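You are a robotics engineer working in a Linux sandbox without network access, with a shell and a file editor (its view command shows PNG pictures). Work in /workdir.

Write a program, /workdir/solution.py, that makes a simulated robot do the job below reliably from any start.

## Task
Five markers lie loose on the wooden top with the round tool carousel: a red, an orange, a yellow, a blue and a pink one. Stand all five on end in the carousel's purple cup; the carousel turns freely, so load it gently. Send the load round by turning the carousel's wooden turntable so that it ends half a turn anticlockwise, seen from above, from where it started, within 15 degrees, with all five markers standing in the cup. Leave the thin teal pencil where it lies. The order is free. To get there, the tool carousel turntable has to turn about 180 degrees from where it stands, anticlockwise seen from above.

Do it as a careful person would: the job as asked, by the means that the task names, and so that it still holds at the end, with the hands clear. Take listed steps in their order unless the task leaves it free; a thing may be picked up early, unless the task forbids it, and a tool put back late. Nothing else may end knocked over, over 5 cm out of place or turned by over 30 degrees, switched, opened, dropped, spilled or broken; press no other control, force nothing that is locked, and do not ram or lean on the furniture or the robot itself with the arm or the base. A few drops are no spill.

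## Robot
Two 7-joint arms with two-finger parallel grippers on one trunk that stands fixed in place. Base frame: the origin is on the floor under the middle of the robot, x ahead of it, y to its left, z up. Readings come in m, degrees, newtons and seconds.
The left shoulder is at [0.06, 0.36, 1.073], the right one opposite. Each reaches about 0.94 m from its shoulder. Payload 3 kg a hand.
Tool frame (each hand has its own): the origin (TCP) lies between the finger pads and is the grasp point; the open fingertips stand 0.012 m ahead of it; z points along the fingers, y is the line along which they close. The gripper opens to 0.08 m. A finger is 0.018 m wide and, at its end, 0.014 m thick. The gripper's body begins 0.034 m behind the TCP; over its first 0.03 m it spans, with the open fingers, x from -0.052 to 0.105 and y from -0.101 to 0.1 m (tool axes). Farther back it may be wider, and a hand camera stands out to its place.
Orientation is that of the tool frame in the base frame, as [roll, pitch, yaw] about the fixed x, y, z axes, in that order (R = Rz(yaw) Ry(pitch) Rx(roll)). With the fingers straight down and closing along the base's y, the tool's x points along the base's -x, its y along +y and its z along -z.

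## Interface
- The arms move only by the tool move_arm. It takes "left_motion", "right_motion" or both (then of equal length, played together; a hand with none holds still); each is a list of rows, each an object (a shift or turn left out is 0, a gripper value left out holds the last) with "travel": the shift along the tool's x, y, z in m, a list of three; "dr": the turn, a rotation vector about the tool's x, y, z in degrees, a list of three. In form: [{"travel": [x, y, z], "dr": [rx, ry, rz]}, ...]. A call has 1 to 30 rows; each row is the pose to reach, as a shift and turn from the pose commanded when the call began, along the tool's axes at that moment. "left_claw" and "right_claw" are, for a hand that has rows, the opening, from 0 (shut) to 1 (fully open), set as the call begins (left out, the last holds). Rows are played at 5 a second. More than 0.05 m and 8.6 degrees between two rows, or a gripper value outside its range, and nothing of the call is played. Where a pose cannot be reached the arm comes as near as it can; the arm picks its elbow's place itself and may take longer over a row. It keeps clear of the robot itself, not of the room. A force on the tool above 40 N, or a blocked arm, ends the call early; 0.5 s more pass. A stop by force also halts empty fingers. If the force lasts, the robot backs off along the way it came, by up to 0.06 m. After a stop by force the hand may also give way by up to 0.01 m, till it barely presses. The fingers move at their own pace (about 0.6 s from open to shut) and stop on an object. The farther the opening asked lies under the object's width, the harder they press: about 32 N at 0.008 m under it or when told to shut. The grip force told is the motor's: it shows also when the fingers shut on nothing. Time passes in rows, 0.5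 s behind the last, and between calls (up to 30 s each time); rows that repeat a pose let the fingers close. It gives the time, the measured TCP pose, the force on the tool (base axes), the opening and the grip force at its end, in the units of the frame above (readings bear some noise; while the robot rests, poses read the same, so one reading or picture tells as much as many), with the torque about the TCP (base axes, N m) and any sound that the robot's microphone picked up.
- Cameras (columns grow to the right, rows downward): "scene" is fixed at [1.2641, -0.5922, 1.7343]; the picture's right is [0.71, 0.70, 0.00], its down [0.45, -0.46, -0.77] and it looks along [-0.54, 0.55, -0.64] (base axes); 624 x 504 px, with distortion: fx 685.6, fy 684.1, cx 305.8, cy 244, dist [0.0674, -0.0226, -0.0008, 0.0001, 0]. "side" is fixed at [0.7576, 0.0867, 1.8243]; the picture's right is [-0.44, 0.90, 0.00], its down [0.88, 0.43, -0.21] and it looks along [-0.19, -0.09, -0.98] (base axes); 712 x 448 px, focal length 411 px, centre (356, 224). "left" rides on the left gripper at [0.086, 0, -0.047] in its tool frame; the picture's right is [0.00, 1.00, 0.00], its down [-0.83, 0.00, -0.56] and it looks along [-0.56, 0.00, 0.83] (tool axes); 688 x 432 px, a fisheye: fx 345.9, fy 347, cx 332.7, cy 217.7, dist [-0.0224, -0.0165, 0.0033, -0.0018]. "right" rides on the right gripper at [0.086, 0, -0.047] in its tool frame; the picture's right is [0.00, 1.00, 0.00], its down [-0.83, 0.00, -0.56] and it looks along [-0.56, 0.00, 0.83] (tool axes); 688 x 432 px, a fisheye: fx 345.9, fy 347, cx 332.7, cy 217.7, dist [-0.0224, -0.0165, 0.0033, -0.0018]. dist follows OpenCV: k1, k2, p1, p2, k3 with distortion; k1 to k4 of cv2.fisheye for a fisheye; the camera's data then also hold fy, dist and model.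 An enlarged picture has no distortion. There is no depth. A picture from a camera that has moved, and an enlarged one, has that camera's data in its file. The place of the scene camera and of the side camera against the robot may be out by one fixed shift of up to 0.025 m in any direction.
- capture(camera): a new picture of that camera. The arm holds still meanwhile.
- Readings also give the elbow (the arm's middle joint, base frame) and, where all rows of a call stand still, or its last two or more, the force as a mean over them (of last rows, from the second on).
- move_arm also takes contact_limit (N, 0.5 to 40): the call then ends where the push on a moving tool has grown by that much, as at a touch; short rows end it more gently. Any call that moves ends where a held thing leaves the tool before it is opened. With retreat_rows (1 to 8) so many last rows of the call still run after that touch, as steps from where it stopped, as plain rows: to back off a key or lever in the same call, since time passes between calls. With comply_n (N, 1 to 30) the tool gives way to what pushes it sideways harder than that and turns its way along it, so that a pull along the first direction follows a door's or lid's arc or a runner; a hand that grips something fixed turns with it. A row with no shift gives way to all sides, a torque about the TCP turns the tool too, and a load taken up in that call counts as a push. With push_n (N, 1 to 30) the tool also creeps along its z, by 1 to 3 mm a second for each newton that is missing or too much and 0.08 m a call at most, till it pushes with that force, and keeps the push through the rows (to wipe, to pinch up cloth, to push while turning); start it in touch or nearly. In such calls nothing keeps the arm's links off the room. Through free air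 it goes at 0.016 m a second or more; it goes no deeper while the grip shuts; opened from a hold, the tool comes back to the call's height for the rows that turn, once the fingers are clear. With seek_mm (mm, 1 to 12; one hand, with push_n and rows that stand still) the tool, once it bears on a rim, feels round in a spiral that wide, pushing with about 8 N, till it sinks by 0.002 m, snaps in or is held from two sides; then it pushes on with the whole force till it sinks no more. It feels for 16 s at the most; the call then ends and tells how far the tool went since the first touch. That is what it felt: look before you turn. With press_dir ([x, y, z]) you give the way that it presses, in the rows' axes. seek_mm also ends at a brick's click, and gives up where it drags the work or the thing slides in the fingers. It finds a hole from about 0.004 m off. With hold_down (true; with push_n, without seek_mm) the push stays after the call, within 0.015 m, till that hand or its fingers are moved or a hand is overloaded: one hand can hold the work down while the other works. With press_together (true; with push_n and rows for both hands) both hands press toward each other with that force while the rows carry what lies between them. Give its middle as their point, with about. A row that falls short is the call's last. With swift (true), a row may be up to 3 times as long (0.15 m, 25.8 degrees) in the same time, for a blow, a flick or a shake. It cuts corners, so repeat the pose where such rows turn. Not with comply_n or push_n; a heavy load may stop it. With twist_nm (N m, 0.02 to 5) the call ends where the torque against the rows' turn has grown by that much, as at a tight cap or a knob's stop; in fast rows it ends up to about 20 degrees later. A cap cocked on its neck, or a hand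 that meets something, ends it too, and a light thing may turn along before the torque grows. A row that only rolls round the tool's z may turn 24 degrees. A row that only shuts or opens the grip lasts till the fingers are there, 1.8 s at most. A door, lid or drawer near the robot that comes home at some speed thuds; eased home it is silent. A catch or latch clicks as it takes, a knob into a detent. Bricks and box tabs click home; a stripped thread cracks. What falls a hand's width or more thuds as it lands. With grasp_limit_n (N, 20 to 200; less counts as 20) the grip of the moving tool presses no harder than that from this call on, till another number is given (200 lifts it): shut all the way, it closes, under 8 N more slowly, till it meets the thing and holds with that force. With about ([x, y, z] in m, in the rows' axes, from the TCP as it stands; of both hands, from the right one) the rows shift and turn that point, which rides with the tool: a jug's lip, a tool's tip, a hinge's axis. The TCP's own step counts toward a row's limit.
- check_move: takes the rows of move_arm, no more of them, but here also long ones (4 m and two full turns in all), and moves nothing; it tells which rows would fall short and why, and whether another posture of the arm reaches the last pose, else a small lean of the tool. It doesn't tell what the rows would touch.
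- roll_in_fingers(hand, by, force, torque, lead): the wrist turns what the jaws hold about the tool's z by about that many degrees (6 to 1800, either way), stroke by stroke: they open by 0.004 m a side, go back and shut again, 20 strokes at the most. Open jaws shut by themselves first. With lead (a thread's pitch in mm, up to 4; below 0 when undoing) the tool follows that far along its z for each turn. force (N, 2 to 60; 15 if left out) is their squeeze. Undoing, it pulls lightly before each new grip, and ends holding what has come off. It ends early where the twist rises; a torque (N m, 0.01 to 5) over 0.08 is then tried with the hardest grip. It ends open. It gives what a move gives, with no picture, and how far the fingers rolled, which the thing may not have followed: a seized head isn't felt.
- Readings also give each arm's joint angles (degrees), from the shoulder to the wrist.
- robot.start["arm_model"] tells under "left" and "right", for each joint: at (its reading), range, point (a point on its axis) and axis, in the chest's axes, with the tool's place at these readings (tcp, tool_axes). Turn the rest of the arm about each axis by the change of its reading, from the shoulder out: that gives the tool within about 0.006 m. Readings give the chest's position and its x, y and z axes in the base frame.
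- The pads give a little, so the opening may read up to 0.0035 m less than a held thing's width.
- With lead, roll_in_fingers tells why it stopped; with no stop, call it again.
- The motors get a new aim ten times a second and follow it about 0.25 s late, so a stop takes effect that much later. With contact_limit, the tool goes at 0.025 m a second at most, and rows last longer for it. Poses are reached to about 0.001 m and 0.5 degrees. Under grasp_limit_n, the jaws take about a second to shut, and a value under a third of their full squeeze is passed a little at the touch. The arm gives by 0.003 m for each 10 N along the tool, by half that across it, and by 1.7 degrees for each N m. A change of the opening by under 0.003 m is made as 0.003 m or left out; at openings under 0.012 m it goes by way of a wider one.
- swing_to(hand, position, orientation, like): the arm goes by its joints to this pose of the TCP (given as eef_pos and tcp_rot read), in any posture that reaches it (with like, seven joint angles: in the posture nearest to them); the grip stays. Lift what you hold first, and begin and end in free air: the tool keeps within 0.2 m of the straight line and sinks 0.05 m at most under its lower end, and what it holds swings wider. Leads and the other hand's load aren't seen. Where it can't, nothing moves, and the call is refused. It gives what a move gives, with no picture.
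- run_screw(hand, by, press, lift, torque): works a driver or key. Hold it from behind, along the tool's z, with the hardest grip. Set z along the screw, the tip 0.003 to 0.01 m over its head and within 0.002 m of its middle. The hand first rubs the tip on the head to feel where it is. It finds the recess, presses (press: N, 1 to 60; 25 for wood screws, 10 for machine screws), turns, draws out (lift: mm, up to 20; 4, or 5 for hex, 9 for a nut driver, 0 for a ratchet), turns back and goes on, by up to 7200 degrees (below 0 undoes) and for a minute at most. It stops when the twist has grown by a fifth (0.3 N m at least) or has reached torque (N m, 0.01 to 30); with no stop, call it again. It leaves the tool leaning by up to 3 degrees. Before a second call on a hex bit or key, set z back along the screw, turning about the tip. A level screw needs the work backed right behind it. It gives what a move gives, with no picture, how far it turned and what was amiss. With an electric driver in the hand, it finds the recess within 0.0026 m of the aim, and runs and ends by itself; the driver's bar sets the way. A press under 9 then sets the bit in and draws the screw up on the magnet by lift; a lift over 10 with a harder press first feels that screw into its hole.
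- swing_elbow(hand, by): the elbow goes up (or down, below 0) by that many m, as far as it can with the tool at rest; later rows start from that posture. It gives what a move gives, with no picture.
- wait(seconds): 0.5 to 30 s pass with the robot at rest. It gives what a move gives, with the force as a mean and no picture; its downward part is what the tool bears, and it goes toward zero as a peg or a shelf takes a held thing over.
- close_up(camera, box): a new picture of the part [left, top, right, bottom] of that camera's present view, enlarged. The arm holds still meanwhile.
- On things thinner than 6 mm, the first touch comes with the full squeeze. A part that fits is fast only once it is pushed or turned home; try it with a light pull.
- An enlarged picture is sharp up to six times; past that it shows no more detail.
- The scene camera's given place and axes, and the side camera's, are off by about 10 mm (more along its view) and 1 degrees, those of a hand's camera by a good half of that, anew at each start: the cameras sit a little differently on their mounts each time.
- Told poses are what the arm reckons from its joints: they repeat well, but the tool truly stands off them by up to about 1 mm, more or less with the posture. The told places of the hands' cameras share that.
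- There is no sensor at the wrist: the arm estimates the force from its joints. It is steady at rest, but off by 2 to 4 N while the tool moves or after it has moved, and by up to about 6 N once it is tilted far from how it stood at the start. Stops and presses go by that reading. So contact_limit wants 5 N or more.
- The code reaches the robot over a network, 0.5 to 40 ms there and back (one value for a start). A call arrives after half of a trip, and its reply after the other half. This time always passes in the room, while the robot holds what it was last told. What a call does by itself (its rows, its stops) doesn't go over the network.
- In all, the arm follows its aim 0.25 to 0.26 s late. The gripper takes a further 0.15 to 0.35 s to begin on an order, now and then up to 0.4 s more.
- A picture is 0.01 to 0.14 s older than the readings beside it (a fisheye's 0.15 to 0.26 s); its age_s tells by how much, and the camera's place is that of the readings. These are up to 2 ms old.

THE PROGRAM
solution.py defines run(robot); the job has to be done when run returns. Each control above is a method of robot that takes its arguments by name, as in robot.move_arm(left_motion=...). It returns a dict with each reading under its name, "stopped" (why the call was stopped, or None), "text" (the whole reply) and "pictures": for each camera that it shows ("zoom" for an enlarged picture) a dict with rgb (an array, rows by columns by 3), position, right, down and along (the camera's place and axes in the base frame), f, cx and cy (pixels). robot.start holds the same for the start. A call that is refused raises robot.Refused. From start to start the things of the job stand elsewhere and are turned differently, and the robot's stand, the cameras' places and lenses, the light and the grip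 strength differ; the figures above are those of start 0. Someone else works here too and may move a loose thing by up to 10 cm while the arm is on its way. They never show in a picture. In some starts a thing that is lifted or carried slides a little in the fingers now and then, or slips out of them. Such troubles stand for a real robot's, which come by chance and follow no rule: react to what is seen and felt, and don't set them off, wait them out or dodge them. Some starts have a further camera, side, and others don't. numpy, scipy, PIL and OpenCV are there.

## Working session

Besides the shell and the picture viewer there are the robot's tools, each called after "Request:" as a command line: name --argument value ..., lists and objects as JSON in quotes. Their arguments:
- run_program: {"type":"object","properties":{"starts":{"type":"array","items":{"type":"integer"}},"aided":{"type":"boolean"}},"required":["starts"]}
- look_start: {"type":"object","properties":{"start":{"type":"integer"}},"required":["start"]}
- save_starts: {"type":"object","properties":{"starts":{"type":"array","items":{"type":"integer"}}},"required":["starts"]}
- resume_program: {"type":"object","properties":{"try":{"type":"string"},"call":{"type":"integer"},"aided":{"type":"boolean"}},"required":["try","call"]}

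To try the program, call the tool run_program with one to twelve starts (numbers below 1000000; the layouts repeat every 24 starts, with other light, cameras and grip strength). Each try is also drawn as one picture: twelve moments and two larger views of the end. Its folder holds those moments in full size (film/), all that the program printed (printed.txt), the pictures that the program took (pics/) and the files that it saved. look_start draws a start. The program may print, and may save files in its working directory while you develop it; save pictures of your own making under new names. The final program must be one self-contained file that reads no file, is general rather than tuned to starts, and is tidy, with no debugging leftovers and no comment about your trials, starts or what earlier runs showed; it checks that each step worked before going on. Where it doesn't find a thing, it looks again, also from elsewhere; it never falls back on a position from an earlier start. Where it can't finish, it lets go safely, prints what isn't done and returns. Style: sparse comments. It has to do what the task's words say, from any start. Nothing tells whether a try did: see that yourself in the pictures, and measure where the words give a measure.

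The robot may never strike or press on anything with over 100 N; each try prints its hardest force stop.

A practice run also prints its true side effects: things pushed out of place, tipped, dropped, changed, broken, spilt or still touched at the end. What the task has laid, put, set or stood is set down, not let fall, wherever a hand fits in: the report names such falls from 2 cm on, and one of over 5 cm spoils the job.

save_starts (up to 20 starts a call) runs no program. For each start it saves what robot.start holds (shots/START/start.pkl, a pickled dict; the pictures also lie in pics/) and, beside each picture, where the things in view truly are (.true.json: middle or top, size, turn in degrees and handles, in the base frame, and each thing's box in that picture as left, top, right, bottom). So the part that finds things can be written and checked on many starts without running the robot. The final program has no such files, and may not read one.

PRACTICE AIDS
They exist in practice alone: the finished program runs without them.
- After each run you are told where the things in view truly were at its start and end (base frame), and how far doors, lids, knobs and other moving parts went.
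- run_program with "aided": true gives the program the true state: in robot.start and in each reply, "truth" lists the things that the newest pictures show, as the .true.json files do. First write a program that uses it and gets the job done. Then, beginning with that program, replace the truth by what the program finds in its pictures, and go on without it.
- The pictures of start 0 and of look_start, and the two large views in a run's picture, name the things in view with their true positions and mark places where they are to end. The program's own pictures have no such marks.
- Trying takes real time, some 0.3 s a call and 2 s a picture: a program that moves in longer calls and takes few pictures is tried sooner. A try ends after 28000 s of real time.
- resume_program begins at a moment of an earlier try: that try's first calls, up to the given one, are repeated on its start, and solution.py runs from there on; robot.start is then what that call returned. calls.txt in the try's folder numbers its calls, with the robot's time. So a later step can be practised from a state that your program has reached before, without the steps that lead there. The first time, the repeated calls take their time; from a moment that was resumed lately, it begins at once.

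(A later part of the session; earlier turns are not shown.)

```bash
cd /workdir && cat src/b_find.py
```

```text
from b_view import *  # DEV


def support(views, material, points):
    """Mean likelihood of the material at the points, over the views that hold them."""
    total = count = 0.0
    for view in views:
        pixels = view.project(points)
        total, count = total + view.sample(material, pixels), count + view.inside(pixels)
    return total / (count + 0.5)


def spot_carousel(views):
    """Rough place of the carousel, where the four cup colours stand in their order, and how sure that is."""
    step = 0.0135
    axes = np.arange(0.15, 1.2, step), np.arange(-0.65, 0.65, step), np.arange(0.6, 1.05, 0.02)
    points = np.stack(grid(*axes), -1)
    shape = [len(a) for a in axes]
    votes = [np.log(0.03 + ndimage.uniform_filter(support(views, cup, points + UP * 0.08).reshape(shape), (5, 5, 1)))
             for cup in CUPS]
    best = (-np.inf, None)
    for angle in np.radians(range(0, 360, 12)):
        shifts = np.rint(-CUP_ORBIT * heading(angle + np.arange(4) * np.pi / 2) / step).astype(int)
        score = sum(np.roll(vote, shift, (0, 1, 2)) for vote, shift in zip(votes, shifts)) / 4
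        if score.max() > best[0]:
            best = score.max(), Carousel(points[score.argmax()], angle)
    return best[1], np.exp(best[0])


def climb(score, start, spread, rounds=10, count=120):
    """Maximises score over parameter vectors by drawing round the best ones so far."""
    rng = np.random.default_rng(1)
    elite = np.atleast_2d(start)
    draws = rng.normal(size=(count, elite.shape[1])) * spread
    for _ in range(rounds):
        pool = np.vstack([elite, elite[rng.integers(len(elite), size=count)] + draws])
        values = score(pool)
        order = np.argsort(-values)[:count // 8]
        elite, spread = pool[order], spread * 0.62
        draws = (0.45 * rng.normal(size=(count, len(elite))) @ (elite - elite.mean(0)) / np.sqrt(len(elite))
                 + rng.normal(size=draws.shape) * spread * 0.5)
    return elite[0], values[order[0]]


def find_press(views, level):
    """The green eyelet press, or None."""
    body = np.vstack([np.stack(grid([-0.025, 0.02, 0.06, 0.105], [-0.04, 0.04], [0.01]), -1),
                      np.stack(grid([0.065, 0.095], [-0.015, 0.015], [0.04, 0.08, 0.12, 0.17]), -1),
                      np.stack(grid([0.0, 0.03], [-0.015, 0.015], [0.14, 0.17]), -1)])

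    def score(p):
        points = np.c_[p[:, :2], np.full(len(p), level)][:, None] + body @ turn(UP * -p[:, 2:])
        return support(views, "green", points).mean(1)

    guesses = np.stack(grid(np.arange(0.2, 1.2, 0.03), np.arange(-0.7, 0.7, 0.03), np.radians(range(0, 360, 30))), -1)
    best, value = climb(score, guesses[np.argsort(-score(guesses))[:30]], np.array([0.015, 0.015, 0.25]))
    return Press(np.array([*best[:2], level]), best[2]) if value > 0.15 else None


def cup_outline(view, carousel, index):
    """Unhidden points on the outline of one cup, with their pixels and outward normals in the picture."""
    cup, eye = carousel.cup(index), view.eye
    toward = (eye - cup)[:2]
    bearing, half = np.arctan2(toward[1], toward[0]), np.arccos(min(1, CUP_OUTER / size(toward)))
    angle = np.linspace(-np.pi, np.pi, 44, endpoint=False)
    height = np.where(np.abs(angle) < half, DISC_TOP, CUP_RIM)
    along = heading(bearing + angle + np.pi / 2)
    if half > 0.6:
        side, rise = grid([-half, half], np.linspace(DISC_TOP + 0.008, CUP_RIM - 0.008, 8))
        angle, height, along = np.r_[angle, side], np.r_[height, rise], np.vstack([along, np.tile(UP, (16, 1))])
    radius = np.interp(height, [DISC_TOP, CUP_RIM], [CUP_OUTER - CUP_TAPER, CUP_OUTER])
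    points = cup + radius[:, None] * heading(bearing + angle) + UP * height[:, None]
    out = unit(np.cross(along, points - eye))
    out *= np.sign((out * (points - cup - UP * 0.068)).sum(1, keepdims=True))
    pixels = view.project(points)
    normals = unit(view.project(points + 1e-3 * along) - pixels)[:, ::-1] * [1, -1]
    normals *= np.sign((normals * (view.project(points + 1e-3 * out) - pixels)).sum(1, keepdims=True))
    keep = view.inside(pixels, 8) & ~carousel.hides(points + 0.003 * out, eye)
    return points[keep], pixels[keep], normals[keep]


def outline_match(view, outlines, shifts, depth):
    """How well the cups' colours end at their outlines, for each shift of those in the picture."""
    total = 0.0
    for cup, (_, pixels, normals) in zip(CUPS, outlines):
        moved = pixels + shifts[:, None]
        for step in (depth * normals, 2.5 * depth * normals):
            total = total + (view.sample(cup, moved - step) - view.sample(cup, moved + step)).sum(1)
    return total / 2


def cup_edges(view, carousel, doubt):
    """Points of the cups' outlines, where they truly show in the picture, and the normals there."""
    outlines = [cup_outline(view, carousel, index) for index in range(4)]
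    scale = view.picture["f"] / size(view.eye - carousel.base - UP * CUP_RIM)
    shifts = np.stack(grid(*[np.linspace(-1, 1, 21) * doubt * scale] * 2), -1)
    match = outline_match(view, outlines, shifts, max(1.5, doubt * scale / 10))
    shift = shifts[match.argmax()]
    count = int(2 + 0.12 * doubt * scale)
    steps = np.arange(-count - 3, count + 4)
    found = []
    for cup, (points, pixels, normals) in zip(CUPS, outlines):
        line = (pixels + shift)[:, None] + steps[:, None] * normals[:, None]
        colour, rgb = view.sample(cup, line), lookup(view.rgb, line)
        contrast = size(np.sqrt(rgb[:, 2:]) - np.sqrt(rgb[:, :-2]))
        fall = colour[:, :-6] - colour[:, 6:]
        row, peak = np.arange(len(line)), (contrast[:, 2:-2] * fall).argmax(1)
        before, at, after = (contrast[row, peak + k] for k in (1, 2, 3))
        fine = np.clip((after - before) / np.maximum(2 * (2 * at - before - after), 1e-6), -1, 1)
        edge = line[row, peak + 3] + fine[:, None] * normals
        found.append(np.c_[points, edge, normals][fall[row, peak] > 0.3])
    found = np.vstack(found) if match.max() > 15 else np.zeros((0, 7))
    return found[:, :3], found[:, 3:5], found[:, 5:]


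def adjust(views, carousel, doubts, only_angle=False):
    """Fits the carousel's pose and the mounts of the cameras together to the cups' outlines."""
    cameras = list(dict.fromkeys(view.camera for view in views))
    prior = np.concatenate([[0.1, 0.1, 0.1, 1.0]] + [camera.doubt for camera in cameras]) ** -2.0
    free = np.s_[3:4] if only_angle else np.s_[:]
    for doubt in doubts:
        edges = [cup_edges(view, carousel, doubt) for view in views]
        local = [(points - carousel.base) @ turn(UP * carousel.angle) for points, _, _ in edges]
        state = np.concatenate([carousel.base, [carousel.angle]] + [camera.error for camera in cameras])
        for tolerance in (30, 10, 4, 2, 1.2, 1.2):
            normal, pull = np.diag(prior), prior * np.r_[np.zeros(4), state[4:]]
            for view, points, (_, pixels, normals) in zip(views, local, edges):
                own = np.r_[0:4, 4 + 6 * cameras.index(view.camera) + np.arange(6)]
                miss = np.array([((view.project(p[:3] + points @ turn(UP * p[3]).T, p[4:]) - pixels) * normals).sum(1)
                                 for p in state[own] + 1e-5 * np.eye(11, 10, -1)])
                slope = (miss[1:] - miss[0]) / 1e-5
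                weighted = slope / (1 + (miss[0] / tolerance) ** 2) ** 2 / 2.0 ** 2
                normal[np.ix_(own, own)] += weighted @ slope.T
                pull[own] += weighted @ miss[0]
                view.dev = (len(miss[0]), np.median(np.abs(miss[0])) if len(miss[0]) else 0, np.median(miss[0]) if len(miss[0]) else 0)  # DEV
            state[free] -= np.linalg.solve(normal[free, free], pull[free])
        carousel = Carousel(state[:3], state[3])
        for camera, error in zip(cameras, state[4:].reshape(-1, 6)):
            camera.error = error
    adjust.sd = np.sqrt(np.diag(np.linalg.inv(normal)))  # DEV
    return carousel


def follow_turn(views, carousel):
    """The carousel at the angle that the views show, or None where they don't show it."""
    angles = carousel.angle + np.radians(np.arange(-180, 180, 3))
    walls = np.vstack([ring(UP * height, CUP_OUTER - 0.006, 0, 8)[:, :3] for height in (0.06, CUP_RIM)])
    match = sum(support(views, cup, carousel.base + walls + CUP_ORBIT * heading(angles + index * np.pi / 2)[:, None]).mean(1)
                for index, cup in enumerate(CUPS)) / 4
    if match.max() < 0.12:
        return None
    return adjust(views, Carousel(carousel.base, angles[match.argmax()]), [0.008, 0.003, 0.002], only_angle=True)


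class Sighting:
    """Judges where a marker or the pencil lies by a set of views."""

    def __init__(self, views, colour, carousel):
        self.views, self.colour, self.carousel = views, colour, carousel
        self.length, self.radius = (PENCIL_LENGTH, PENCIL_RADIUS) if colour == "pencil" else (LENGTH, RADIUS - 0.0004)

    def evidence(self, view, rods, count):
        """A score, the share that shows the colour and the share that shows what lies behind.

        Each comes twice for each rod: with the black grip toward the one end and toward the other.
        """
        centre, axis, eye = rods.centre[:, None], rods.axis[:, None], view.eye
        sine = size(np.cross(axis, unit(centre + axis * [[-self.length / 2], [self.length / 2]] - eye))).clip(0.15, 1)
        reach = self.length / 2 + 0.8 * self.radius * np.sqrt(1 - sine ** 2) / sine
        share, beyond = (np.arange(count) + 0.5) / count, np.array([0.4, 1.2, 2.2, 3.5, 5.0]) * self.length / count / 2
        along = np.c_[reach[:, 1:] * share - reach[:, :1] * (1 - share),
                      -reach[:, :1] - beyond / sine[:, :1], reach[:, 1:] + beyond / sine[:, 1:]]
        points = centre + along[..., None] * axis
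        sight = unit(eye - points)
        across = np.cross(axis, sight)
        sine = size(across).clip(0.15, 1)
        surface = along + 0.8 * self.radius * (sight * axis).sum(-1) / sine
        grip = (np.abs(np.multiply.outer([1, -1], surface) - BAND_OFFSET) < BAND_HALF) & (self.colour != "pencil")
        weight = ~self.carousel.hides(points, eye)
        step = self.radius * across / sine[..., None]
        on = view.project(points + np.resize([0.7, -0.25, 0.25, -0.7], count + 10)[:, None] * step)
        off = view.project((points + np.resize([-1.35, 1.35, -1.8, 1.35, -1.35, 1.8], count + 10)[:, None] * step))
        colour, behind, black = (weight * view.sample(material, on) for material in (self.colour, "backdrop", "black"))
        value = np.where(grip, 0.5 * (black - colour), colour - 0.1 * black)
        value -= 0.5 * behind + weight * (0.8 * view.sample(self.colour, off) + 0.25 * grip * view.sample("black", off))
        value[..., count:] = -0.5 * colour[:, count:]
        return np.array([(value * sine ** 0.5).sum(-1), (colour * ~grip)[..., :count].sum(-1),
                         np.tile(behind[:, :count].sum(-1), (2, 1))]) / count

    def score(self, rods, count=64):
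        rods = Rod(*map(np.atleast_2d, rods))
        return sum(self.evidence(view, rods, count)[0] for view in self.views).max(0)

    def shares(self, rod):
        """Per view, how much of the rod shows its colour and how much shows what lies behind it."""
        found = np.array([self.evidence(view, Rod(rod.centre[None], rod.axis[None]), 64)[..., 0] for view in self.views])
        return found[:, 1:, found[:, 0].sum(0).argmax()].T

    def confirms(self, rod):
        colour, behind = self.shares(rod)
        return colour.max() > 0.2 and colour.sum() > 110 * self.radius * behind.sum()

    def tips(self, rod):
        """Per view, how well the upper end of the rod shows its colour."""
        rod = like(rod, Rod(None, UP))
        points = rod.centre + np.linspace(LENGTH / 2 - 0.011, LENGTH / 2 - 0.002, 4)[:, None] * rod.axis
        points = points[:, None] + np.vstack([np.eye(3), -np.eye(3)]) * 0.003
        return np.array([view.sample(self.colour, view.project(points)).mean() for view in self.views])

    def fit(self, make, start, spread, penalty=lambda p: 0.0):
        best = climb(lambda p: self.score(make(p)) - penalty(p), start, np.array(spread))[0]
        return Rod(*(a[0] for a in make(best[None])))

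    def lying(self, guesses, leash=np.inf):
        """The best place flat on the wooden top near the guesses, within the leash of the first."""
        height = self.carousel.base[2] + self.radius - 0.0002
        centre, axis = map(np.atleast_2d, guesses)
        start = np.c_[centre[:, :2], np.arctan2(axis[:, 1], axis[:, 0])]
        return self.fit(lambda p: Rod(np.c_[p[:, :2], np.full(len(p), height)], heading(p[:, 2])), start,
                        [0.006, 0.006, 0.07], lambda p: 50 * np.maximum(0, size((p - start[0]) * [1, 1, 0.07]) - leash))

    def standing(self, cup):
        """The best place with the foot on the floor of the cup."""
        floor, depth = cup + UP * (CUP_FLOOR + 0.001), CUP_RIM - CUP_FLOOR

        def make(p):
            axis = unit(np.c_[p[:, 2:] - p[:, :2], np.full(len(p), depth)])
            return Rod(floor + np.c_[p[:, :2], np.zeros(len(p))] + axis * LENGTH / 2, axis)

        def through_wall(p):
            return 100 * np.maximum(0, size(p.reshape(-1, 2, 2)) - CUP_INNER + RADIUS - 0.001).sum(1)

        rng = np.random.default_rng(3)
        radius = (CUP_INNER - RADIUS) * rng.random((2000, 2, 1)) ** [[0.5], [0.15]]
        draws = (radius * heading(rng.uniform(0, 2 * np.pi, (2000, 2)))[..., :2]).reshape(-1, 4)
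        return self.fit(make, draws[np.argsort(-self.score(make(draws), 24))[:8]], [0.003] * 4, through_wall)

    def held(self, rot, pos, held):
        """The best place between the fingers; the marker may have slid or tipped there."""
        normal = np.cross([0, 1, 0], held.axis)
        grip = held.centre - (held.centre @ held.axis) * held.axis

        def make(p):
            axis = unit(held.axis * np.cos(p[:, 2:3]) + normal * np.sin(p[:, 2:3]) + p[:, 4:] * [0, 1, 0])
            centre = grip + normal * p[:, 1:2] + p[:, 3:4] * [0, 1, 0] + axis * (held.centre @ held.axis + p[:, :1])
            return Rod(pos + centre @ rot.T, axis @ rot.T)

        def penalty(p):
            return 0.05 * size(p / scale)

        scale = np.array([0.02, 0.004, 0.3, 0.002, 0.02])
        draws = np.random.default_rng(4).normal(size=(1500, 5)) * scale * np.linspace(0, 1.5, 1500)[:, None]
        return self.fit(make, draws[np.argsort(penalty(draws) - self.score(make(draws), 24))[:8]],
                        [0.003, 0.001, 0.03, 0.001, 0.008], penalty)

    def free(self, guesses):
        """The best place in any attitude near the guesses."""
        def make(p):
            return Rod(p[:, :3], unit(p[:, 3:]))

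        def through_top(p):
            return 100 * np.maximum(0, self.carousel.base[2] + LYING - np.minimum(*ends(make(p)))[:, 2])

        return self.fit(make, np.hstack(guesses), [0.005] * 3 + [0.06] * 3, through_top)

    def guesses(self, middle, reach, heights, step=0.004):
        """Rods through thin patches of the colour within reach of the middle, or None."""
        axes = [np.arange(-reach, reach, step)] * 2 + [heights]
        points = np.r_[middle[:2], self.carousel.base[2]] + np.stack(grid(*axes), -1)
        value = sum(view.sample(self.colour, view.project(points)) for view in self.views)
        some = np.nonzero(value > 0.3)[0]
        value[some] = sum(view.sample(self.colour, view.project(points[some]))
                          * ~self.carousel.hides(points[some], view.eye) for view in self.views)
        value = value - 1.5 * ndimage.uniform_filter(value.reshape([len(a) for a in axes]), (9, 9, 1)).ravel()
        points = points[np.argsort(-value)[:min(500, (value > 0.2).sum())]]
        if len(points) < 8:
            return None
        rng = np.random.default_rng(2)
        a, b = points[rng.integers(len(points), size=(2, 12000))]
        keep = np.nonzero((size(b - a) > 0.02) & (size(b - a) < self.length))[0][:2500]
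        a, b = a[keep], b[keep]
        slack = (self.length - size(b - a)) * rng.uniform(-0.5, 0.5, len(a))
        rods = Rod((a + b) / 2 + slack[:, None] * unit(b - a), unit(b - a))
        if not len(a):
            return None
        best = np.argsort(-self.score(rods, 16))[:6]
        return Rod(rods.centre[best], rods.axis[best])
```

```bash
cd /workdir && cat src/c_plan.py
```

```text
from a_base import *  # DEV


Grasp = namedtuple("Grasp", "arm rot pos way drawn opening held q_above cost")
Placing = namedtuple("Placing", "rot pos way rod q_above cost")
Move = namedtuple("Move", "colour grasp direct cost")
ANY_REACH = (0.069, 0.045, 0.093, 0.03, 0.11, 0.015, 0.123)
SKIM, HOVER = 0.025, 0.07
RELEASED, KNOB_OPENING = 0.021, 0.05
BEST_HOLD = Rod(np.array([0.0333, 0.0, 0.0446]), unit(np.array([1.0, 0.0, 1.0])))


def cost_of(option):
    return option.cost


def rod_spheres(name, rod):
    inset, radius = (-0.008, PENCIL_RADIUS + 0.001) if name == "pencil" else (0.003, RADIUS)
    return beads(*ends(rod, inset), radius, 0.008)


def rods_spheres(rods):
    points = np.linspace(*ends(rods, 0.004), 12, axis=1)
    return np.concatenate([points, np.full(points.shape[:2] + (1,), RADIUS)], 2)


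def depth_inside(outline, points):
    hull = cv2.convexHull(outline.astype(np.float32))
    return np.array([cv2.pointPolygonTest(hull, tuple(point[:2]), True) for point in points])


def frames_round(axis, roll):
    """Frames whose first column is the axis; at roll 0 their third column points most nearly up."""
    axis = np.broadcast_to(axis, (len(roll), 3))
    side = unit(np.cross(UP, axis) + [1e-9, 0, 0])
    normal = np.cos(roll)[:, None] * np.cross(axis, side) + np.sin(roll)[:, None] * side
    return np.stack([axis, np.cross(normal, axis), normal], -1)


class Room:
    """What one arm has to keep clear of: the wooden top, spheres round the things, and the rest of the robot."""

    def __init__(self, level, spheres, body, outline=None):
        self.level, self.spheres, self.body, self.outline = level, spheres, body, outline

    def arm_gap(self, arm, q):
        links = arm.spheres(q)
        hand = links[:, :1]
        clutter = np.clip(size((links - hand)[..., :2]) - 0.15, 0, 0.1)  # room for low things that were not looked at
        floor = (links[:, 1:, 2] - links[:, 1:, 3] - clutter[:, 1:]).min(1) - self.level
        return np.min([sphere_gap(links[:, 1:], self.spheres), sphere_gap(links, self.body), floor], 0)

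    def gap(self, arm, q, opening, held=None):
        rot, pos = arm.forward(q)[:2]
        gaps = [self.arm_gap(arm, q), hand_gap(rot, pos, opening, self.spheres),
                hand_floor(rot, pos, opening) - self.level]
        if held is not None:
            load = rods_spheres(Rod(pos + rot @ held.centre, rot @ held.axis))
            gaps += [sphere_gap(load, self.spheres), load[..., 2].min(1) - RADIUS - self.level]
        return np.min(gaps, 0)

    def slide_gap(self, rot, pos, way, opening):
        """Least gap of the hand as it slides from each pose along way."""
        gap = hand_gap(rot, pos, opening, self.spheres)
        for share in (0.12, 0.25, 0.45, 0.7, 1.0):
            free = gap > 0
            gap[free] = np.minimum(gap[free], hand_gap(rot[free], (pos + share * way)[free], opening, self.spheres))
        return gap

    def postures(self, arm, rot, pos, way):
        """Postures at pos + way from which the hand can slide to pos, and their cost."""
        best, least = np.zeros((len(pos), 7)), np.full(len(pos), np.inf)
        if not len(pos):
            return best, least
        way = np.broadcast_to(way, pos.shape)
        easy, strain = arm.reach(rot, pos)
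        todo = np.nonzero(np.isfinite(strain))[0]
        for swing in (0.0, 0.35, -0.35):
            if not len(todo):
                break
            q, good = arm.solve(rot[todo], pos[todo], easy[todo], 9 if swing else 0, swing=swing)
            above, fine = arm.solve(rot[todo], (pos + way)[todo], q)
            gap = np.minimum(self.arm_gap(arm, q), self.arm_gap(arm, above))
            stretch = np.maximum(0, np.radians(48) - np.minimum(q, above)[:, 3])
            cost = np.maximum(arm.strain(q)[0], arm.strain(above)[0]) + 40 * np.maximum(0, 0.03 - gap) + 3 * stretch
            better = good & fine & (gap > 0.005) & (np.abs(above - q).max(1) < 0.7) & (cost < least[todo])
            best[todo[better]], least[todo[better]] = above[better], cost[better]
            todo = todo[gap < 0.025]
        return best, least

    def inland(self, arm, q, held):
        """How far inside the known outline of the wooden top the held marker is."""
        rot, pos = arm.forward(q)[:2]
        return depth_inside(self.outline, pos + rot @ held.centre)

    def inroad(self, arm, q, held):
        """A level step that brings a marker, lifted a little, away from the edge of the wooden top."""
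        length, bearing = grid([0.0, 0.05, 0.09], np.radians(range(0, 360, 30)))
        steps, q = length[:, None] * heading(bearing), np.tile(q, (len(length), 1))
        (rot, pos), free = arm.forward(q)[:2], np.ones(len(q), bool)
        for way in (0.25 * steps, 0.5 * steps, 0.75 * steps, steps, steps + UP * HOVER / 3, steps + UP * (HOVER - SKIM)):
            q, good = arm.solve(rot, pos + way, q)
            free &= good & (self.gap(arm, q, 2 * RADIUS, held) > 0.006)
        return steps[np.where(free | (length == 0), self.inland(arm, q, held).clip(None, 0.08) - 0.3 * length, -1).argmax()]

    def route(self, arm, start, goal, opening, held=None):
        """Postures to swing through from start to goal, or None. A load stays over the top where it can."""
        both = np.array([start, goal])
        pos0, pos1 = arm.forward(both)[1]
        margin = min(0.02, 0.7 * self.gap(arm, both, opening, held).min())
        back = unit((arm.shoulder - (pos0 + pos1) / 2) * [1, 1, 0])

        def clear(path, depth):
            for a, b in zip(path, path[1:]):
                q = np.linspace(a, b, 4 + int(np.abs(b - a).max() / 0.05))
                pos = arm.forward(q)[1]
                stray = size(pos - np.linspace(pos[0], pos[-1], len(q))).max()
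                if stray > (0.15 if held is None else 0.05) or pos[:, 2].min() < min(pos[0, 2], pos[-1, 2]) - 0.035:
                    return False
                if depth is not None and self.inland(arm, q, held).min() < depth:
                    return False
                if self.gap(arm, q, opening, held).min() < margin:
                    return False
            return True

        def paths(detours):
            yield [start, goal]
            for detour, shares in itertools.product(detours, ([0.5], [0.25, 0.75], [0.05, 0.35, 0.65, 0.95])):
                share = np.array(shares)[:, None]
                q = start + share * (goal - start)
                yield [start, *arm.solve(arm.forward(q)[0], pos0 + share * (pos1 - pos0) + detour, q, 10)[0], goal]

        detours = [UP * lift + back * step for lift, step in
                   ((0, 0), (0.04, 0), (0.08, 0), (0.14, 0), (0.06, 0.08), (0.22, 0), (0.14, 0.1), (0.25, 0.2))]
        tries = [(detours + list(np.random.default_rng(0).normal(0, 0.1, (25, 3)) + UP * 0.12), None)]
        if held is not None:
            inward = unit(np.r_[self.outline.mean(0) - (pos0 + pos1)[:2] / 2, 0])
            detours = [UP * lift + inward * step for lift in (0, 0.04, 0.08) for step in (0, 0.04)]
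            tries.insert(0, (detours, min(0.05, self.inland(arm, both, held).min()) - 0.015))
        return next((path[1:] for detours, depth in tries for path in paths(detours) if clear(path, depth)), None)


def hand_frames(frame, side, tilt):
    """Tool frames that lean by tilt toward the marker's foot; on side 1 the camera is over the foot."""
    cos, sin = np.cos(tilt)[:, None], np.sin(tilt)[:, None]
    x = side[:, None] * (cos * frame[..., 0] + sin * frame[..., 2])
    z = sin * frame[..., 0] - cos * frame[..., 2]
    return np.stack([x, np.cross(z, x), z], -1)


def find_grasps(room, arm, rod, reaches, for_cup=True, swivel=0, drag=False):
    """Ways to take a marker, best first.

    reaches are distances of the grip from the marker's upper end. With a swivel, the closing fingers
    first turn the marker on the top by that many degrees; with drag, the open hand turns it about its foot.
    """
    upright = abs(rod.axis[2]) > 0.25
    tilts = [54, 45, 36, 27, 18, 9, 0] if for_cup else [0, 6, 12, 18, 26, 35, 45, 54, 62]
    rolls = range(-180, 180, 20) if upright else [0]
    end, reach, side, tilt, roll, skew = grid(
        [1, -1], reaches, [1, -1], *map(np.radians, (tilts, rolls, sorted({-swivel, swivel}))))
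    lever = (LENGTH - 0.01 - reach) * drag
    pivot = rod.centre + (end * (reach + lever - LENGTH / 2))[:, None] * rod.axis
    base = 1.2 * np.abs(np.pi / 4 - tilt) if for_cup else 0.4 * tilt
    base = base + (20 if for_cup else 5) * np.abs(reach - reaches[0])
    touch = np.abs(np.tan(skew)) * (RADIUS + FINGER_HALF * np.abs(np.sin(skew)))
    base[np.minimum(reach, LENGTH - reach) < touch + 0.008] = np.inf  # a skewed finger would miss the marker
    for share in (0.4, 0.7, 1.0):
        down = end[:, None] * (turn(UP * share * skew[:, None]) @ rod.axis)
        centre = pivot + down * (LENGTH / 2 - reach - lever)[:, None]
        if swivel:
            base[sphere_gap(rods_spheres(Rod(centre, down)), room.spheres) < 0.004] = np.inf
    grip, drawn = pivot - lever[:, None] * down, 0.75 * lever[:, None] * (end[:, None] * rod.axis - down)
    frame = frames_round(down, roll)
    rot, normal = hand_frames(frame, side, tilt), frame[..., 2]
    way = np.tile(UP * (0.11 if upright else HOVER), (len(rot), 1))
    pad = FINGER_TIP * np.cos(tilt) + FINGER_HALF * np.sin(tilt)
    raised = np.maximum(0.002, (room.level + 0.0008 - hand_floor(rot, grip, 0.03)) / normal[:, 2].clip(0.3))
    pos = grip + normal * raised[:, None]
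    near = size(pos - 0.21 * rot[..., 2] - arm.shoulder) < 0.81
    keep = np.nonzero((pad - raised > 0.003) & (rot[:, 2, 2] < -0.2) & near & np.isfinite(base))[0]
    openings = np.array([0.08 if drag else 0.032 + 0.0008 * swivel] if swivel else [0.032, 0.022])
    slides = [(pos, way)] + [(pos - drawn, way), (pos, -drawn)] * drag
    gaps = np.min([[room.slide_gap(rot[keep], p[keep], w[keep], opening) for opening in openings] for p, w in slides], 0)
    costs = base[keep] + 120 * np.maximum(0, 0.007 - gaps) + np.where(gaps > 0.002, 0, np.inf)
    costs[1:] += 0.35
    order = np.argsort(costs.min(0))[:min(240, np.isfinite(costs.min(0)).sum())]
    keep, cost, opening = keep[order], costs.min(0)[order], openings[costs.argmin(0)[order]]
    for p, _ in slides[:2]:
        above, effort = room.postures(arm, rot[keep], p[keep], way[keep])
        cost += 0.5 * effort
    return sorted((Grasp(arm, rot[i], pos[i], way[i], drawn[i], o,
                         Rod((centre[i] - pos[i]) @ rot[i], down[i] @ rot[i]), q, c)
                   for i, o, q, c in zip(keep, opening, above, cost) if np.isfinite(c)), key=cost_of)


def lying_poses(held, centres, axes):
    """Hand poses that have the held marker level at these places."""
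    side = unit(np.cross([0, 0, -1], held.axis))
    rot = frames_round(axes, np.zeros(len(axes))) @ np.stack([held.axis, side, np.cross(held.axis, side)])
    return rot, centres - rot @ held.centre


def lying_costs(room, arm, held, centres, axes):
    rot, pos = lying_poses(held, centres, axes)
    way = np.tile(UP * HOVER, (len(pos), 1))
    gap = room.slide_gap(rot, pos, way, 0.032)
    keep = np.nonzero((gap > 0.004) & (size(pos - 0.21 * rot[..., 2] - arm.shoulder) < 0.81))[0]
    above, cost = np.zeros((len(pos), 7)), np.full(len(pos), np.inf)
    above[keep], cost[keep] = room.postures(arm, rot[keep], pos[keep], way[keep])
    return above, cost + 80 * np.maximum(0, 0.012 - gap)


def find_spots(room, arm):
    """Free places on the wooden top from which this arm takes a marker well for the cup."""
    outline = room.outline
    x, y, bearing = grid(*[np.arange(lo, hi, 0.025) for lo, hi in zip(outline.min(0), outline.max(0))],
                         np.radians(np.arange(0, 360, 20)))
    spots = Rod(np.c_[x, y, np.full(len(x), room.level + LYING)], heading(bearing))
    inside = np.minimum(*(depth_inside(outline, end) for end in ends(spots)))
    spots = Rod(*(a[inside > 0] for a in spots))
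    gap = sphere_gap(rods_spheres(spots), room.spheres)
    spots = Rod(*(a[gap > 0.015] for a in spots))
    cost = lying_costs(room, arm, BEST_HOLD, *spots)[1] + 30 * np.maximum(0, 0.03 - inside[inside > 0][gap > 0.015])
    order = np.argsort(cost)[:np.isfinite(cost).sum()]
    return np.c_[spots.centre, spots.axis, cost][order]


def find_layings(room, arm, held, spots, origin):
    """Hand poses that lay the held marker down at one of the spots, best first."""
    spots = spots[np.argsort(spots[:, 6])[:500]]
    centres, axes, cost = np.tile(spots[:, :3], (2, 1)), np.vstack([spots[:, 3:6], -spots[:, 3:6]]), np.tile(spots[:, 6], 2)
    above, effort = lying_costs(room, arm, held, centres, axes)
    rot, pos = lying_poses(held, centres, axes)
    cost = cost + 0.5 * effort + 1.5 * size(centres - origin.centre) + 0.1 * (1 - axes @ origin.axis)
    return [Placing(rot[i], pos[i], UP * HOVER, Rod(centres[i], axes[i]), above[i], cost[i])
            for i in np.argsort(cost)[:min(12, np.isfinite(cost).sum())]]


def find_slots(carousel, standing, open_side):
    """Places for one more marker in the cup: foot, axis (foot to top), way out and cost.

    The five lean outward as a regular star, and the side that a hand gets at easily is filled last.
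    """
    out, aside, bearing = grid([0.0145, 0.012, 0.008, 0.003, -0.004, -0.011, -0.018],
                               [0, -0.004, 0.004, -0.009, 0.009, -0.015, 0.015],
                               carousel.angle + np.radians(range(0, 360, 8)))
    foot = out[:, None] * heading(bearing) + aside[:, None] * heading(bearing + np.pi / 2)
    depth = CUP_RIM - CUP_FLOOR
    axis = unit(heading(bearing) * (CUP_INNER - RADIUS - 0.002) + UP * depth - foot)
    wall = CUP_INNER - RADIUS - size(foot)
    cost = 150 * np.maximum(0, 0.008 - wall) + 45 * np.abs(aside) + 25 * (0.0145 - out)
    cost += (0.9, 0.9, 0.7, 0.3, 0.0)[len(standing)] * (1 + heading(bearing) @ open_side)
    foot = foot + carousel.cup() + UP * (CUP_FLOOR + 0.003)
    way = np.tile(UP * depth * 1.85, (len(foot), 1))
    gap = np.full(len(foot), 0.02)
    shaft = foot[:, None] + axis[:, None] * np.linspace(0.003, LENGTH - 0.003, 18)[:, None]
    for rod in standing:
        for share in np.linspace(0, 0.9, 14):
            gap = np.minimum(gap, rod_distance(shaft + share * way[:, None], rod).min(1) - 2 * RADIUS)
        top = max(ends(rod), key=lambda end: end[2]) - carousel.cup()
        cost += 0.2 * (1 - np.cos(5 * (bearing - np.arctan2(top[1], top[0])))) * (4 - len(standing)) / len(standing)
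    cost += 250 * np.maximum(0, 0.004 - gap)
    order = np.argsort(cost)
    order = np.r_[order[:120], order[120:1000:5]]
    return foot[order], axis[order], way[order], cost[order]


def find_placings(room, arm, held, slots):
    """Hand poses that stand the held marker in a slot, best first."""
    slot, roll = grid(np.arange(len(slots[0])), np.radians(np.arange(0, 360, 15)))
    foot, axis, way, cost = (a[slot] for a in slots)
    side = unit(np.cross([0, 0, 1], held.axis))
    rot = frames_round(-axis, roll) @ np.stack([held.axis, side, np.cross(held.axis, side)])
    pos = foot - rot @ ends(held)[1]
    wrist = size(pos - 0.21 * rot[:, :, 2] - arm.shoulder)
    cost = cost + 6 * np.maximum(0, wrist - 0.7) + 6 * np.maximum(0, 0.4 - wrist)
    order = np.argsort(np.where(wrist < 0.795, cost, np.inf))[:(wrist < 0.795).sum()]
    found = []
    for keep in np.array_split(order, len(order) // 500 + 1):
        if not len(keep) or (found and cost[keep[0]] > found[0].cost - 0.15):
            break
        gap = np.minimum(room.slide_gap(rot[keep], pos[keep], way[keep], RELEASED),
                         hand_gap(rot[keep], pos[keep] - 0.03 * rot[keep, :, 2], RELEASED, room.spheres))
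        cost[keep] += np.where(gap > 0.001, 130 * np.maximum(0, 0.007 - gap), np.inf)
        keep = keep[np.argsort(cost[keep])][:(gap > 0.001).sum()]
        keep = np.r_[keep[:30], keep[30::6]]
        above, effort = room.postures(arm, rot[keep], pos[keep], way[keep])
        found += [Placing(rot[i], pos[i], way[i], Rod(foot[i] + axis[i] * LENGTH / 2, -axis[i]), q, c)
                  for i, q, c in zip(keep, above, cost[keep] + 0.7 * effort) if np.isfinite(c)]
        found.sort(key=cost_of)
    return found


def find_looks(room, arm, mount, target, offsets, opening, held=None):
    """Postures that have the hand's camera at target + offset, facing the target: postures, offsets, costs."""
    index, roll = grid(np.arange(len(offsets)), np.radians(range(0, 360, 30)))
    rot = frames_round(-unit(offsets[index]), roll) @ mount[0].T
    pos = target + offsets[index] - rot @ mount[1]
    keep = np.nonzero((rot[:, 2, 2] < -0.25) & (size(pos - 0.21 * rot[..., 2] - arm.shoulder) < 0.79))[0]
    if not len(keep):
        return np.zeros((0, 7)), offsets[:0], np.zeros(0)
    q, strain = arm.reach(rot[keep], pos[keep])
    gap = room.gap(arm, q, opening, held)
    good = np.isfinite(strain) & (gap > 0.02)
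    return q[good], offsets[index[keep[good]]], (strain + 20 * np.maximum(0, 0.04 - gap))[good]


def dome(distances, elevations):
    distance, elevation, bearing = grid(distances, np.radians(elevations), np.radians(range(0, 360, 30)))
    return distance[:, None] * (heading(bearing) * np.cos(elevation)[:, None] + UP * np.sin(elevation)[:, None])


def find_stroke(world, arm, angle):
    """The best grip on the carousel's knob for turning it by the angle, and how far that grip gets."""
    room, carousel = world.room(arm), world.carousel
    tilt, bearing = grid(np.radians([0, 25, 45, 60, 72]), np.radians(range(0, 360, 8)))
    rot = hand_frames(frames_round(heading(bearing), 0 * tilt), np.ones_like(tilt), tilt)
    pos = np.tile(carousel.base + UP * (KNOB_FOOT + KNOB_TOP) / 2, (len(tilt), 1))
    way = -0.06 * rot[..., 2]
    above, cost = room.postures(arm, rot, pos, way)
    q, going = arm.solve(rot, pos, above)
    going &= np.isfinite(cost) & (room.slide_gap(rot, pos, way, KNOB_OPENING) > 0.003)
    got = np.zeros(len(tilt))
    for done in np.linspace(0, angle, int(abs(angle) / 0.13) + 2)[1:]:
        after, good = arm.solve(turn(UP * done) @ rot, pos, q, 6)
        going &= good & (np.abs(after - q).max(1) < 0.4) & (after[:, 3] > np.radians(42)) & (arm.strain(after)[0] < 1.2)
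        going &= world.turned(done).room(arm).arm_gap(arm, after) > 0.015
        q, got = after, np.where(going, done, got)
    cost = np.where(got != 0, 0.3 * cost + 0.3 * tilt + 3 * (1 - got / angle), np.inf)
    return [(Grasp(arm, rot[i], pos[i], way[i], 0.0, KNOB_OPENING, None, above[i], cost[i]), got[i])
            for i in np.argsort(cost)[:min(8, np.isfinite(cost).sum())]]


class World:
    """Where the things were last seen, and which move to make next."""

    def __init__(self, arms, posts, carousel, press):
        self.arms, self.posts, self.carousel, self.press = arms, posts, carousel, press
        self.rods, self.outline, self.failed, self.laid = {}, None, [], []

    def mark_outline(self):
        """The wooden top is known to reach as far as the things on it."""
        points = [ring(self.carousel.base, DISC_RADIUS, 0, 8)[:, :3], *map(ends, self.rods.values())]
        self.outline = np.vstack(points + ([self.press.base] if self.press else []))[:, :2]

    def things(self, *without):
        return np.vstack([thing.spheres() for thing in (self.carousel, self.press) if thing]
                         + [rod_spheres(name, rod) for name, rod in self.rods.items() if name not in without])

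    def room(self, arm, *without):
        other = next(a for a in self.arms if a is not arm)
        middle = (arm.shoulder + other.shoulder) / 2 - [0.1, 0, 0]
        body = np.vstack([other.spheres(self.posts[other][None])[0], beads(middle - 0.3 * UP, middle + 0.6 * UP, 0.09, 0.06),
                          beads(other.shoulder - 0.3 * UP, other.shoulder, 0.1, 0.06)])
        return Room(self.carousel.base[2], self.things(*without), body, self.outline)

    def in_cup(self, colour):
        if colour not in self.rods:
            return False
        foot, top = sorted(ends(self.rods[colour]) - self.carousel.cup(), key=lambda end: end[2])
        return size(foot[:2]) < CUP_INNER and foot[2] < CUP_FLOOR + 0.035 and top[2] > CUP_RIM + 0.015

    def lies(self, colour):
        return max(end[2] for end in ends(self.rods[colour])) < self.carousel.base[2] + LYING + 0.004

    def turn_by(self, angle):
        base, spin = self.carousel.base, turn(UP * angle)
        for colour in list(filter(self.in_cup, COLOURS)):
            self.rods[colour] = moved(self.rods[colour], spin, base - spin @ base)
        self.carousel = Carousel(base, self.carousel.angle + angle)

    def turned(self, angle):
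        world = copy.copy(self)
        world.rods = dict(self.rods)
        world.turn_by(angle)
        return world

    def effort(self, angle):
        """How hard the empty cup would be to fill after a turn by the angle."""
        trial, total = self.turned(angle), 0.0
        trial.rods = {}
        for colour in COLOURS:
            slots = trial.slots()
            options = [p for arm in self.arms for p in find_placings(trial.room(arm), arm, BEST_HOLD, slots)]
            if not options:
                return np.inf
            best = min(options, key=cost_of)
            trial.rods[colour], total = best.rod, total + best.cost
        return total

    def slots(self):
        ways = [(arm.shoulder - self.carousel.cup()) * [1, 1, 0] for arm in self.arms]
        open_side = unit(unit(min(ways, key=size)) + 0.6 * heading(self.carousel.angle))
        return find_slots(self.carousel, [self.rods[colour] for colour in COLOURS if self.in_cup(colour)], open_side)

    def grudge(self, option):
        return 0.8 * sum(size(option.q_above - q) < 0.25 for q in self.failed)

    def handicaps(self, slots):
        """For each arm, the cost of loading the cup with the best hold."""
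        return {arm: min([p.cost for p in find_placings(self.room(arm), arm, BEST_HOLD, slots)] + [20.0])
                for arm in self.arms}

    def spots(self, colour, handicaps):
        least = min(handicaps.values())
        return np.vstack([find_spots(self.room(arm, colour), arm) + np.eye(7)[6] * (cost - least)
                          for arm, cost in handicaps.items() if cost < least + 3])

    def awkward(self, colour):
        """Whether the marker would be hard to take once the cup is full."""
        load = ring(self.carousel.cup() + UP * (CUP_FLOOR + LENGTH - 0.008), CUP_INNER, 0.008, 12)
        rooms = {arm: self.room(arm, *COLOURS) for arm in self.arms}
        return not any(grasp.cost < 0.7 for arm, room in rooms.items() for grasp in find_grasps(
            Room(room.level, np.vstack([room.spheres, load]), room.body), arm, self.rods[colour], ANY_REACH, False))

    def next_move(self, busy):
        loose = [colour for colour in COLOURS if colour in self.rods and not self.in_cup(colour)]
        urgent = [colour for colour in loose if self.laid.count(colour) < 2 and self.awkward(colour)]
        return urgent and self.best_move(urgent, busy) or self.best_move(loose, busy)

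    def best_move(self, colours, busy):
        """The easiest way to get one of these markers to the cup, straight or by laying it anew, or None."""
        slots = self.slots()
        handicaps = self.handicaps(slots)
        least = min(handicaps.values())
        rooms = {(arm, colour): self.room(arm, colour) for arm in self.arms for colour in colours}

        def ranked(arms, *options):
            kinds = {}
            for arm, colour in itertools.product(arms, colours):
                for grasp in find_grasps(rooms[arm, colour], arm, self.rods[colour], *options):
                    if grasp.drawn.any() and depth_inside(self.outline, [grasp.pos]) < 0:
                        continue
                    lean = grasp.rot[:, 2] @ self.rods[colour].axis
                    move = Move(colour, grasp, False, grasp.cost + self.grudge(grasp) + 0.2 * (arm is not busy))
                    kinds.setdefault((arm, colour, grasp.held.axis[0] > 0, int(lean / 0.4), lean > 0), []).append(move)
            return sorted((min(kind, key=cost_of) for kind in kinds.values()), key=cost_of)[:20]

        best, spots = Move(None, None, False, np.inf), {}
        for move in ranked([arm for arm in self.arms if handicaps[arm] < least + 3], [0.015, 0.025]):
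            arm, held = move.grasp.arm, move.grasp.held
            if move.cost + handicaps[arm] - least < best.cost:
                for placing in find_placings(rooms[arm, move.colour], arm, held, slots)[:1]:
                    best = min(best, move._replace(direct=True, cost=move.cost + placing.cost - least), key=cost_of)
        for extra, *shove in ((1.0, 0), (1.8, 20), (2.3, 40), (2.6, 30, True), (3.0, 60), (3.2, 45, True), (3.6, 60, True)):
            for colour, grasp, _, cost in ranked(self.arms, ANY_REACH, False, *shove) if extra + 0.3 < best.cost else ():
                cost += extra + 1.5 * self.laid.count(colour)
                if cost + 0.3 < best.cost:
                    if colour not in spots:
                        spots[colour] = self.spots(colour, handicaps)
                    origin = Rod(self.rods[colour].centre, grasp.rot @ grasp.held.axis)
                    for laying in find_layings(rooms[grasp.arm, colour], grasp.arm, grasp.held, spots[colour], origin)[:1]:
                        best = min(best, Move(colour, grasp, False, cost + 0.6 * laying.cost), key=cost_of)
        return best if best.colour else None
```

```bash
cd /workdir && cat src/d_hands.py
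```

```text
from c_plan import *  # DEV
from b_find import *  # DEV


class Hands:
    """Moves the two arms and keeps the latest readings."""

    def __init__(self, robot):
        self.robot, self.state = robot, robot.start
        self.arms = [Arm(name, robot.start) for name in ("right", "left")]
        self.aims = {arm: self.pose(arm) for arm in self.arms}

    def read(self, arm, what):
        return self.state[f"{arm.name}_{what}"]

    def joints(self, arm):
        return np.radians(self.read(arm, "joint angles"))

    def width(self, arm):
        return self.read(arm, "gripper_width")

    def pose(self, arm):
        rot = Rotation.from_euler("xyz", self.read(arm, "tcp_rot"), degrees=True).as_matrix()
        return rot, np.array(self.read(arm, "eef_pos"))

    def note(self, arm, reply, rot, pos):
        """Keeps the readings and tells whether the hand got to the pose."""
        self.state = reply
        now, tcp = self.pose(arm)
        there = not reply["stopped"] and size(tcp - pos) < 0.004 and size(turn_between(now, rot)) < 0.04
        if not there: say(f"   !! {arm.name[0]} t={reply['t']} stop={reply['stopped']} err={(1000 * (tcp - pos)).round(1)} {np.degrees(size(turn_between(now, rot))):.1f} F={self.read(arm, 'force')} w={self.width(arm)}")  # DEV
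        self.aims[arm] = (rot, pos) if there else (now, tcp)
        return there

    def swing(self, arm, q):
        rot, pos = (a[0] for a in arm.forward(q[None])[:2])
        angles = Rotation.from_matrix(rot).as_euler("xyz", degrees=True)
        try:
            reply = self.robot.swing_to(hand=arm.name, position=pos.tolist(), orientation=angles.tolist(),
                                        like=np.degrees(q).tolist())
        except self.robot.Refused as error:  # DEV
            say("   !! refused", error, np.degrees(q).round(), self.read(arm, "joint angles"))  # DEV
            return False  # DEV
        except self.robot.Refused:
            return False
        there = self.note(arm, reply, rot, pos)
        if np.abs(self.joints(arm) - q).max() > 0.3: say("   !! posture", np.degrees(self.joints(arm) - q).round())  # DEV
        return there

    def glide(self, arm, rot, pos, step=0.02, **options):
        """Moves the hand straight to a pose, easing in and out."""
        rot0, pos0 = self.aims[arm]
        travel, spin = (pos - pos0) @ rot0, np.degrees(turn_between(rot0, rot)) @ rot0
        count = int(min(29, max(size(travel) / step, size(spin) / 5))) + 1
        shares = (1 - np.cos(np.arange(1, count + 1) * np.pi / count)) / 2
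        rows = [{"travel": (travel * s).tolist(), "dr": (spin * s).tolist()} for s in shares]
        return self.note(arm, self.robot.move_arm(**{f"{arm.name}_motion": rows}, **options), rot, pos)

    def shift(self, arm, way, **options):
        rot, pos = self.aims[arm]
        return self.glide(arm, rot, pos + way, **options)

    def lower(self, arm, rot, pos, cramped=False):
        """Brings the hand down to the pose, feeling for a touch; gives how far short it ends."""
        if cramped or self.glide(arm, rot, pos + UP * 0.016):
            if not self.glide(arm, rot, pos, step=0.01 if cramped else 0.002, contact_limit=8):
                short = size(self.pose(arm)[1] - pos)
                self.shift(arm, UP * 0.0005)
                return short
        return size(self.pose(arm)[1] - pos)

    def grip(self, arm, opening, force=200):
        self.state = self.robot.move_arm(**{f"{arm.name}_motion": [{}] * 4, f"{arm.name}_claw": opening / 0.08},
                                         grasp_limit_n=force)
        if self.state["stopped"]: say("   !! grip", self.state["stopped"], self.width(arm))  # DEV
        return self.width(arm)

    def holds(self, arm):
        return 0.006 < self.width(arm) < 0.018


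class Eyes:
    """Takes pictures."""

    def __init__(self, robot, hands):
        self.robot = robot
        pictures = robot.start["pictures"]
        self.cameras = {name: Camera(name, picture) for name, picture in pictures.items()}
        self.latest = {name: View(self.cameras[name], picture) for name, picture in pictures.items()}
        self.fixed = [name for name, camera in self.cameras.items() if not camera.on_hand]
        self.mounts = {}
        self.count = len(pictures)  # DEV
        for arm in hands.arms:
            (rot, pos), view = hands.pose(arm), self.latest[arm.name]
            self.mounts[arm] = rot.T @ view.axes[:, [2, 0, 1]], (view.eye - pos) @ rot

    def look(self, name):
        if self.cameras[name].on_hand:
            time.sleep(0.3)  # its pictures lag behind the readings
        reply = self.robot.capture(camera=name)
        self.truth, self.count = reply.get("truth", []), self.count + 1  # DEV
        self.latest[name] = View(self.cameras[name], reply["pictures"][name])
        return self.latest[name]

    def zoom(self, names, target, radius):
        """Enlarged views round the target, from those of these cameras that have it in sight."""
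        views = []
        for view in (self.latest[name] for name in names):
            pixel, half = view.project(target), view.picture["f"] * radius / size(view.eye - target)
            if view.inside(pixel, 5):
                box = np.clip([pixel - half, pixel + half], 0, view.cells.shape[::-1])
                reply = self.robot.close_up(camera=view.camera.name, box=box.astype(int).ravel().tolist())
                self.truth, self.count = reply.get("truth", []), self.count + 1  # DEV
                views.append(View(view.camera, reply["pictures"]["zoom"]))
        return views
```

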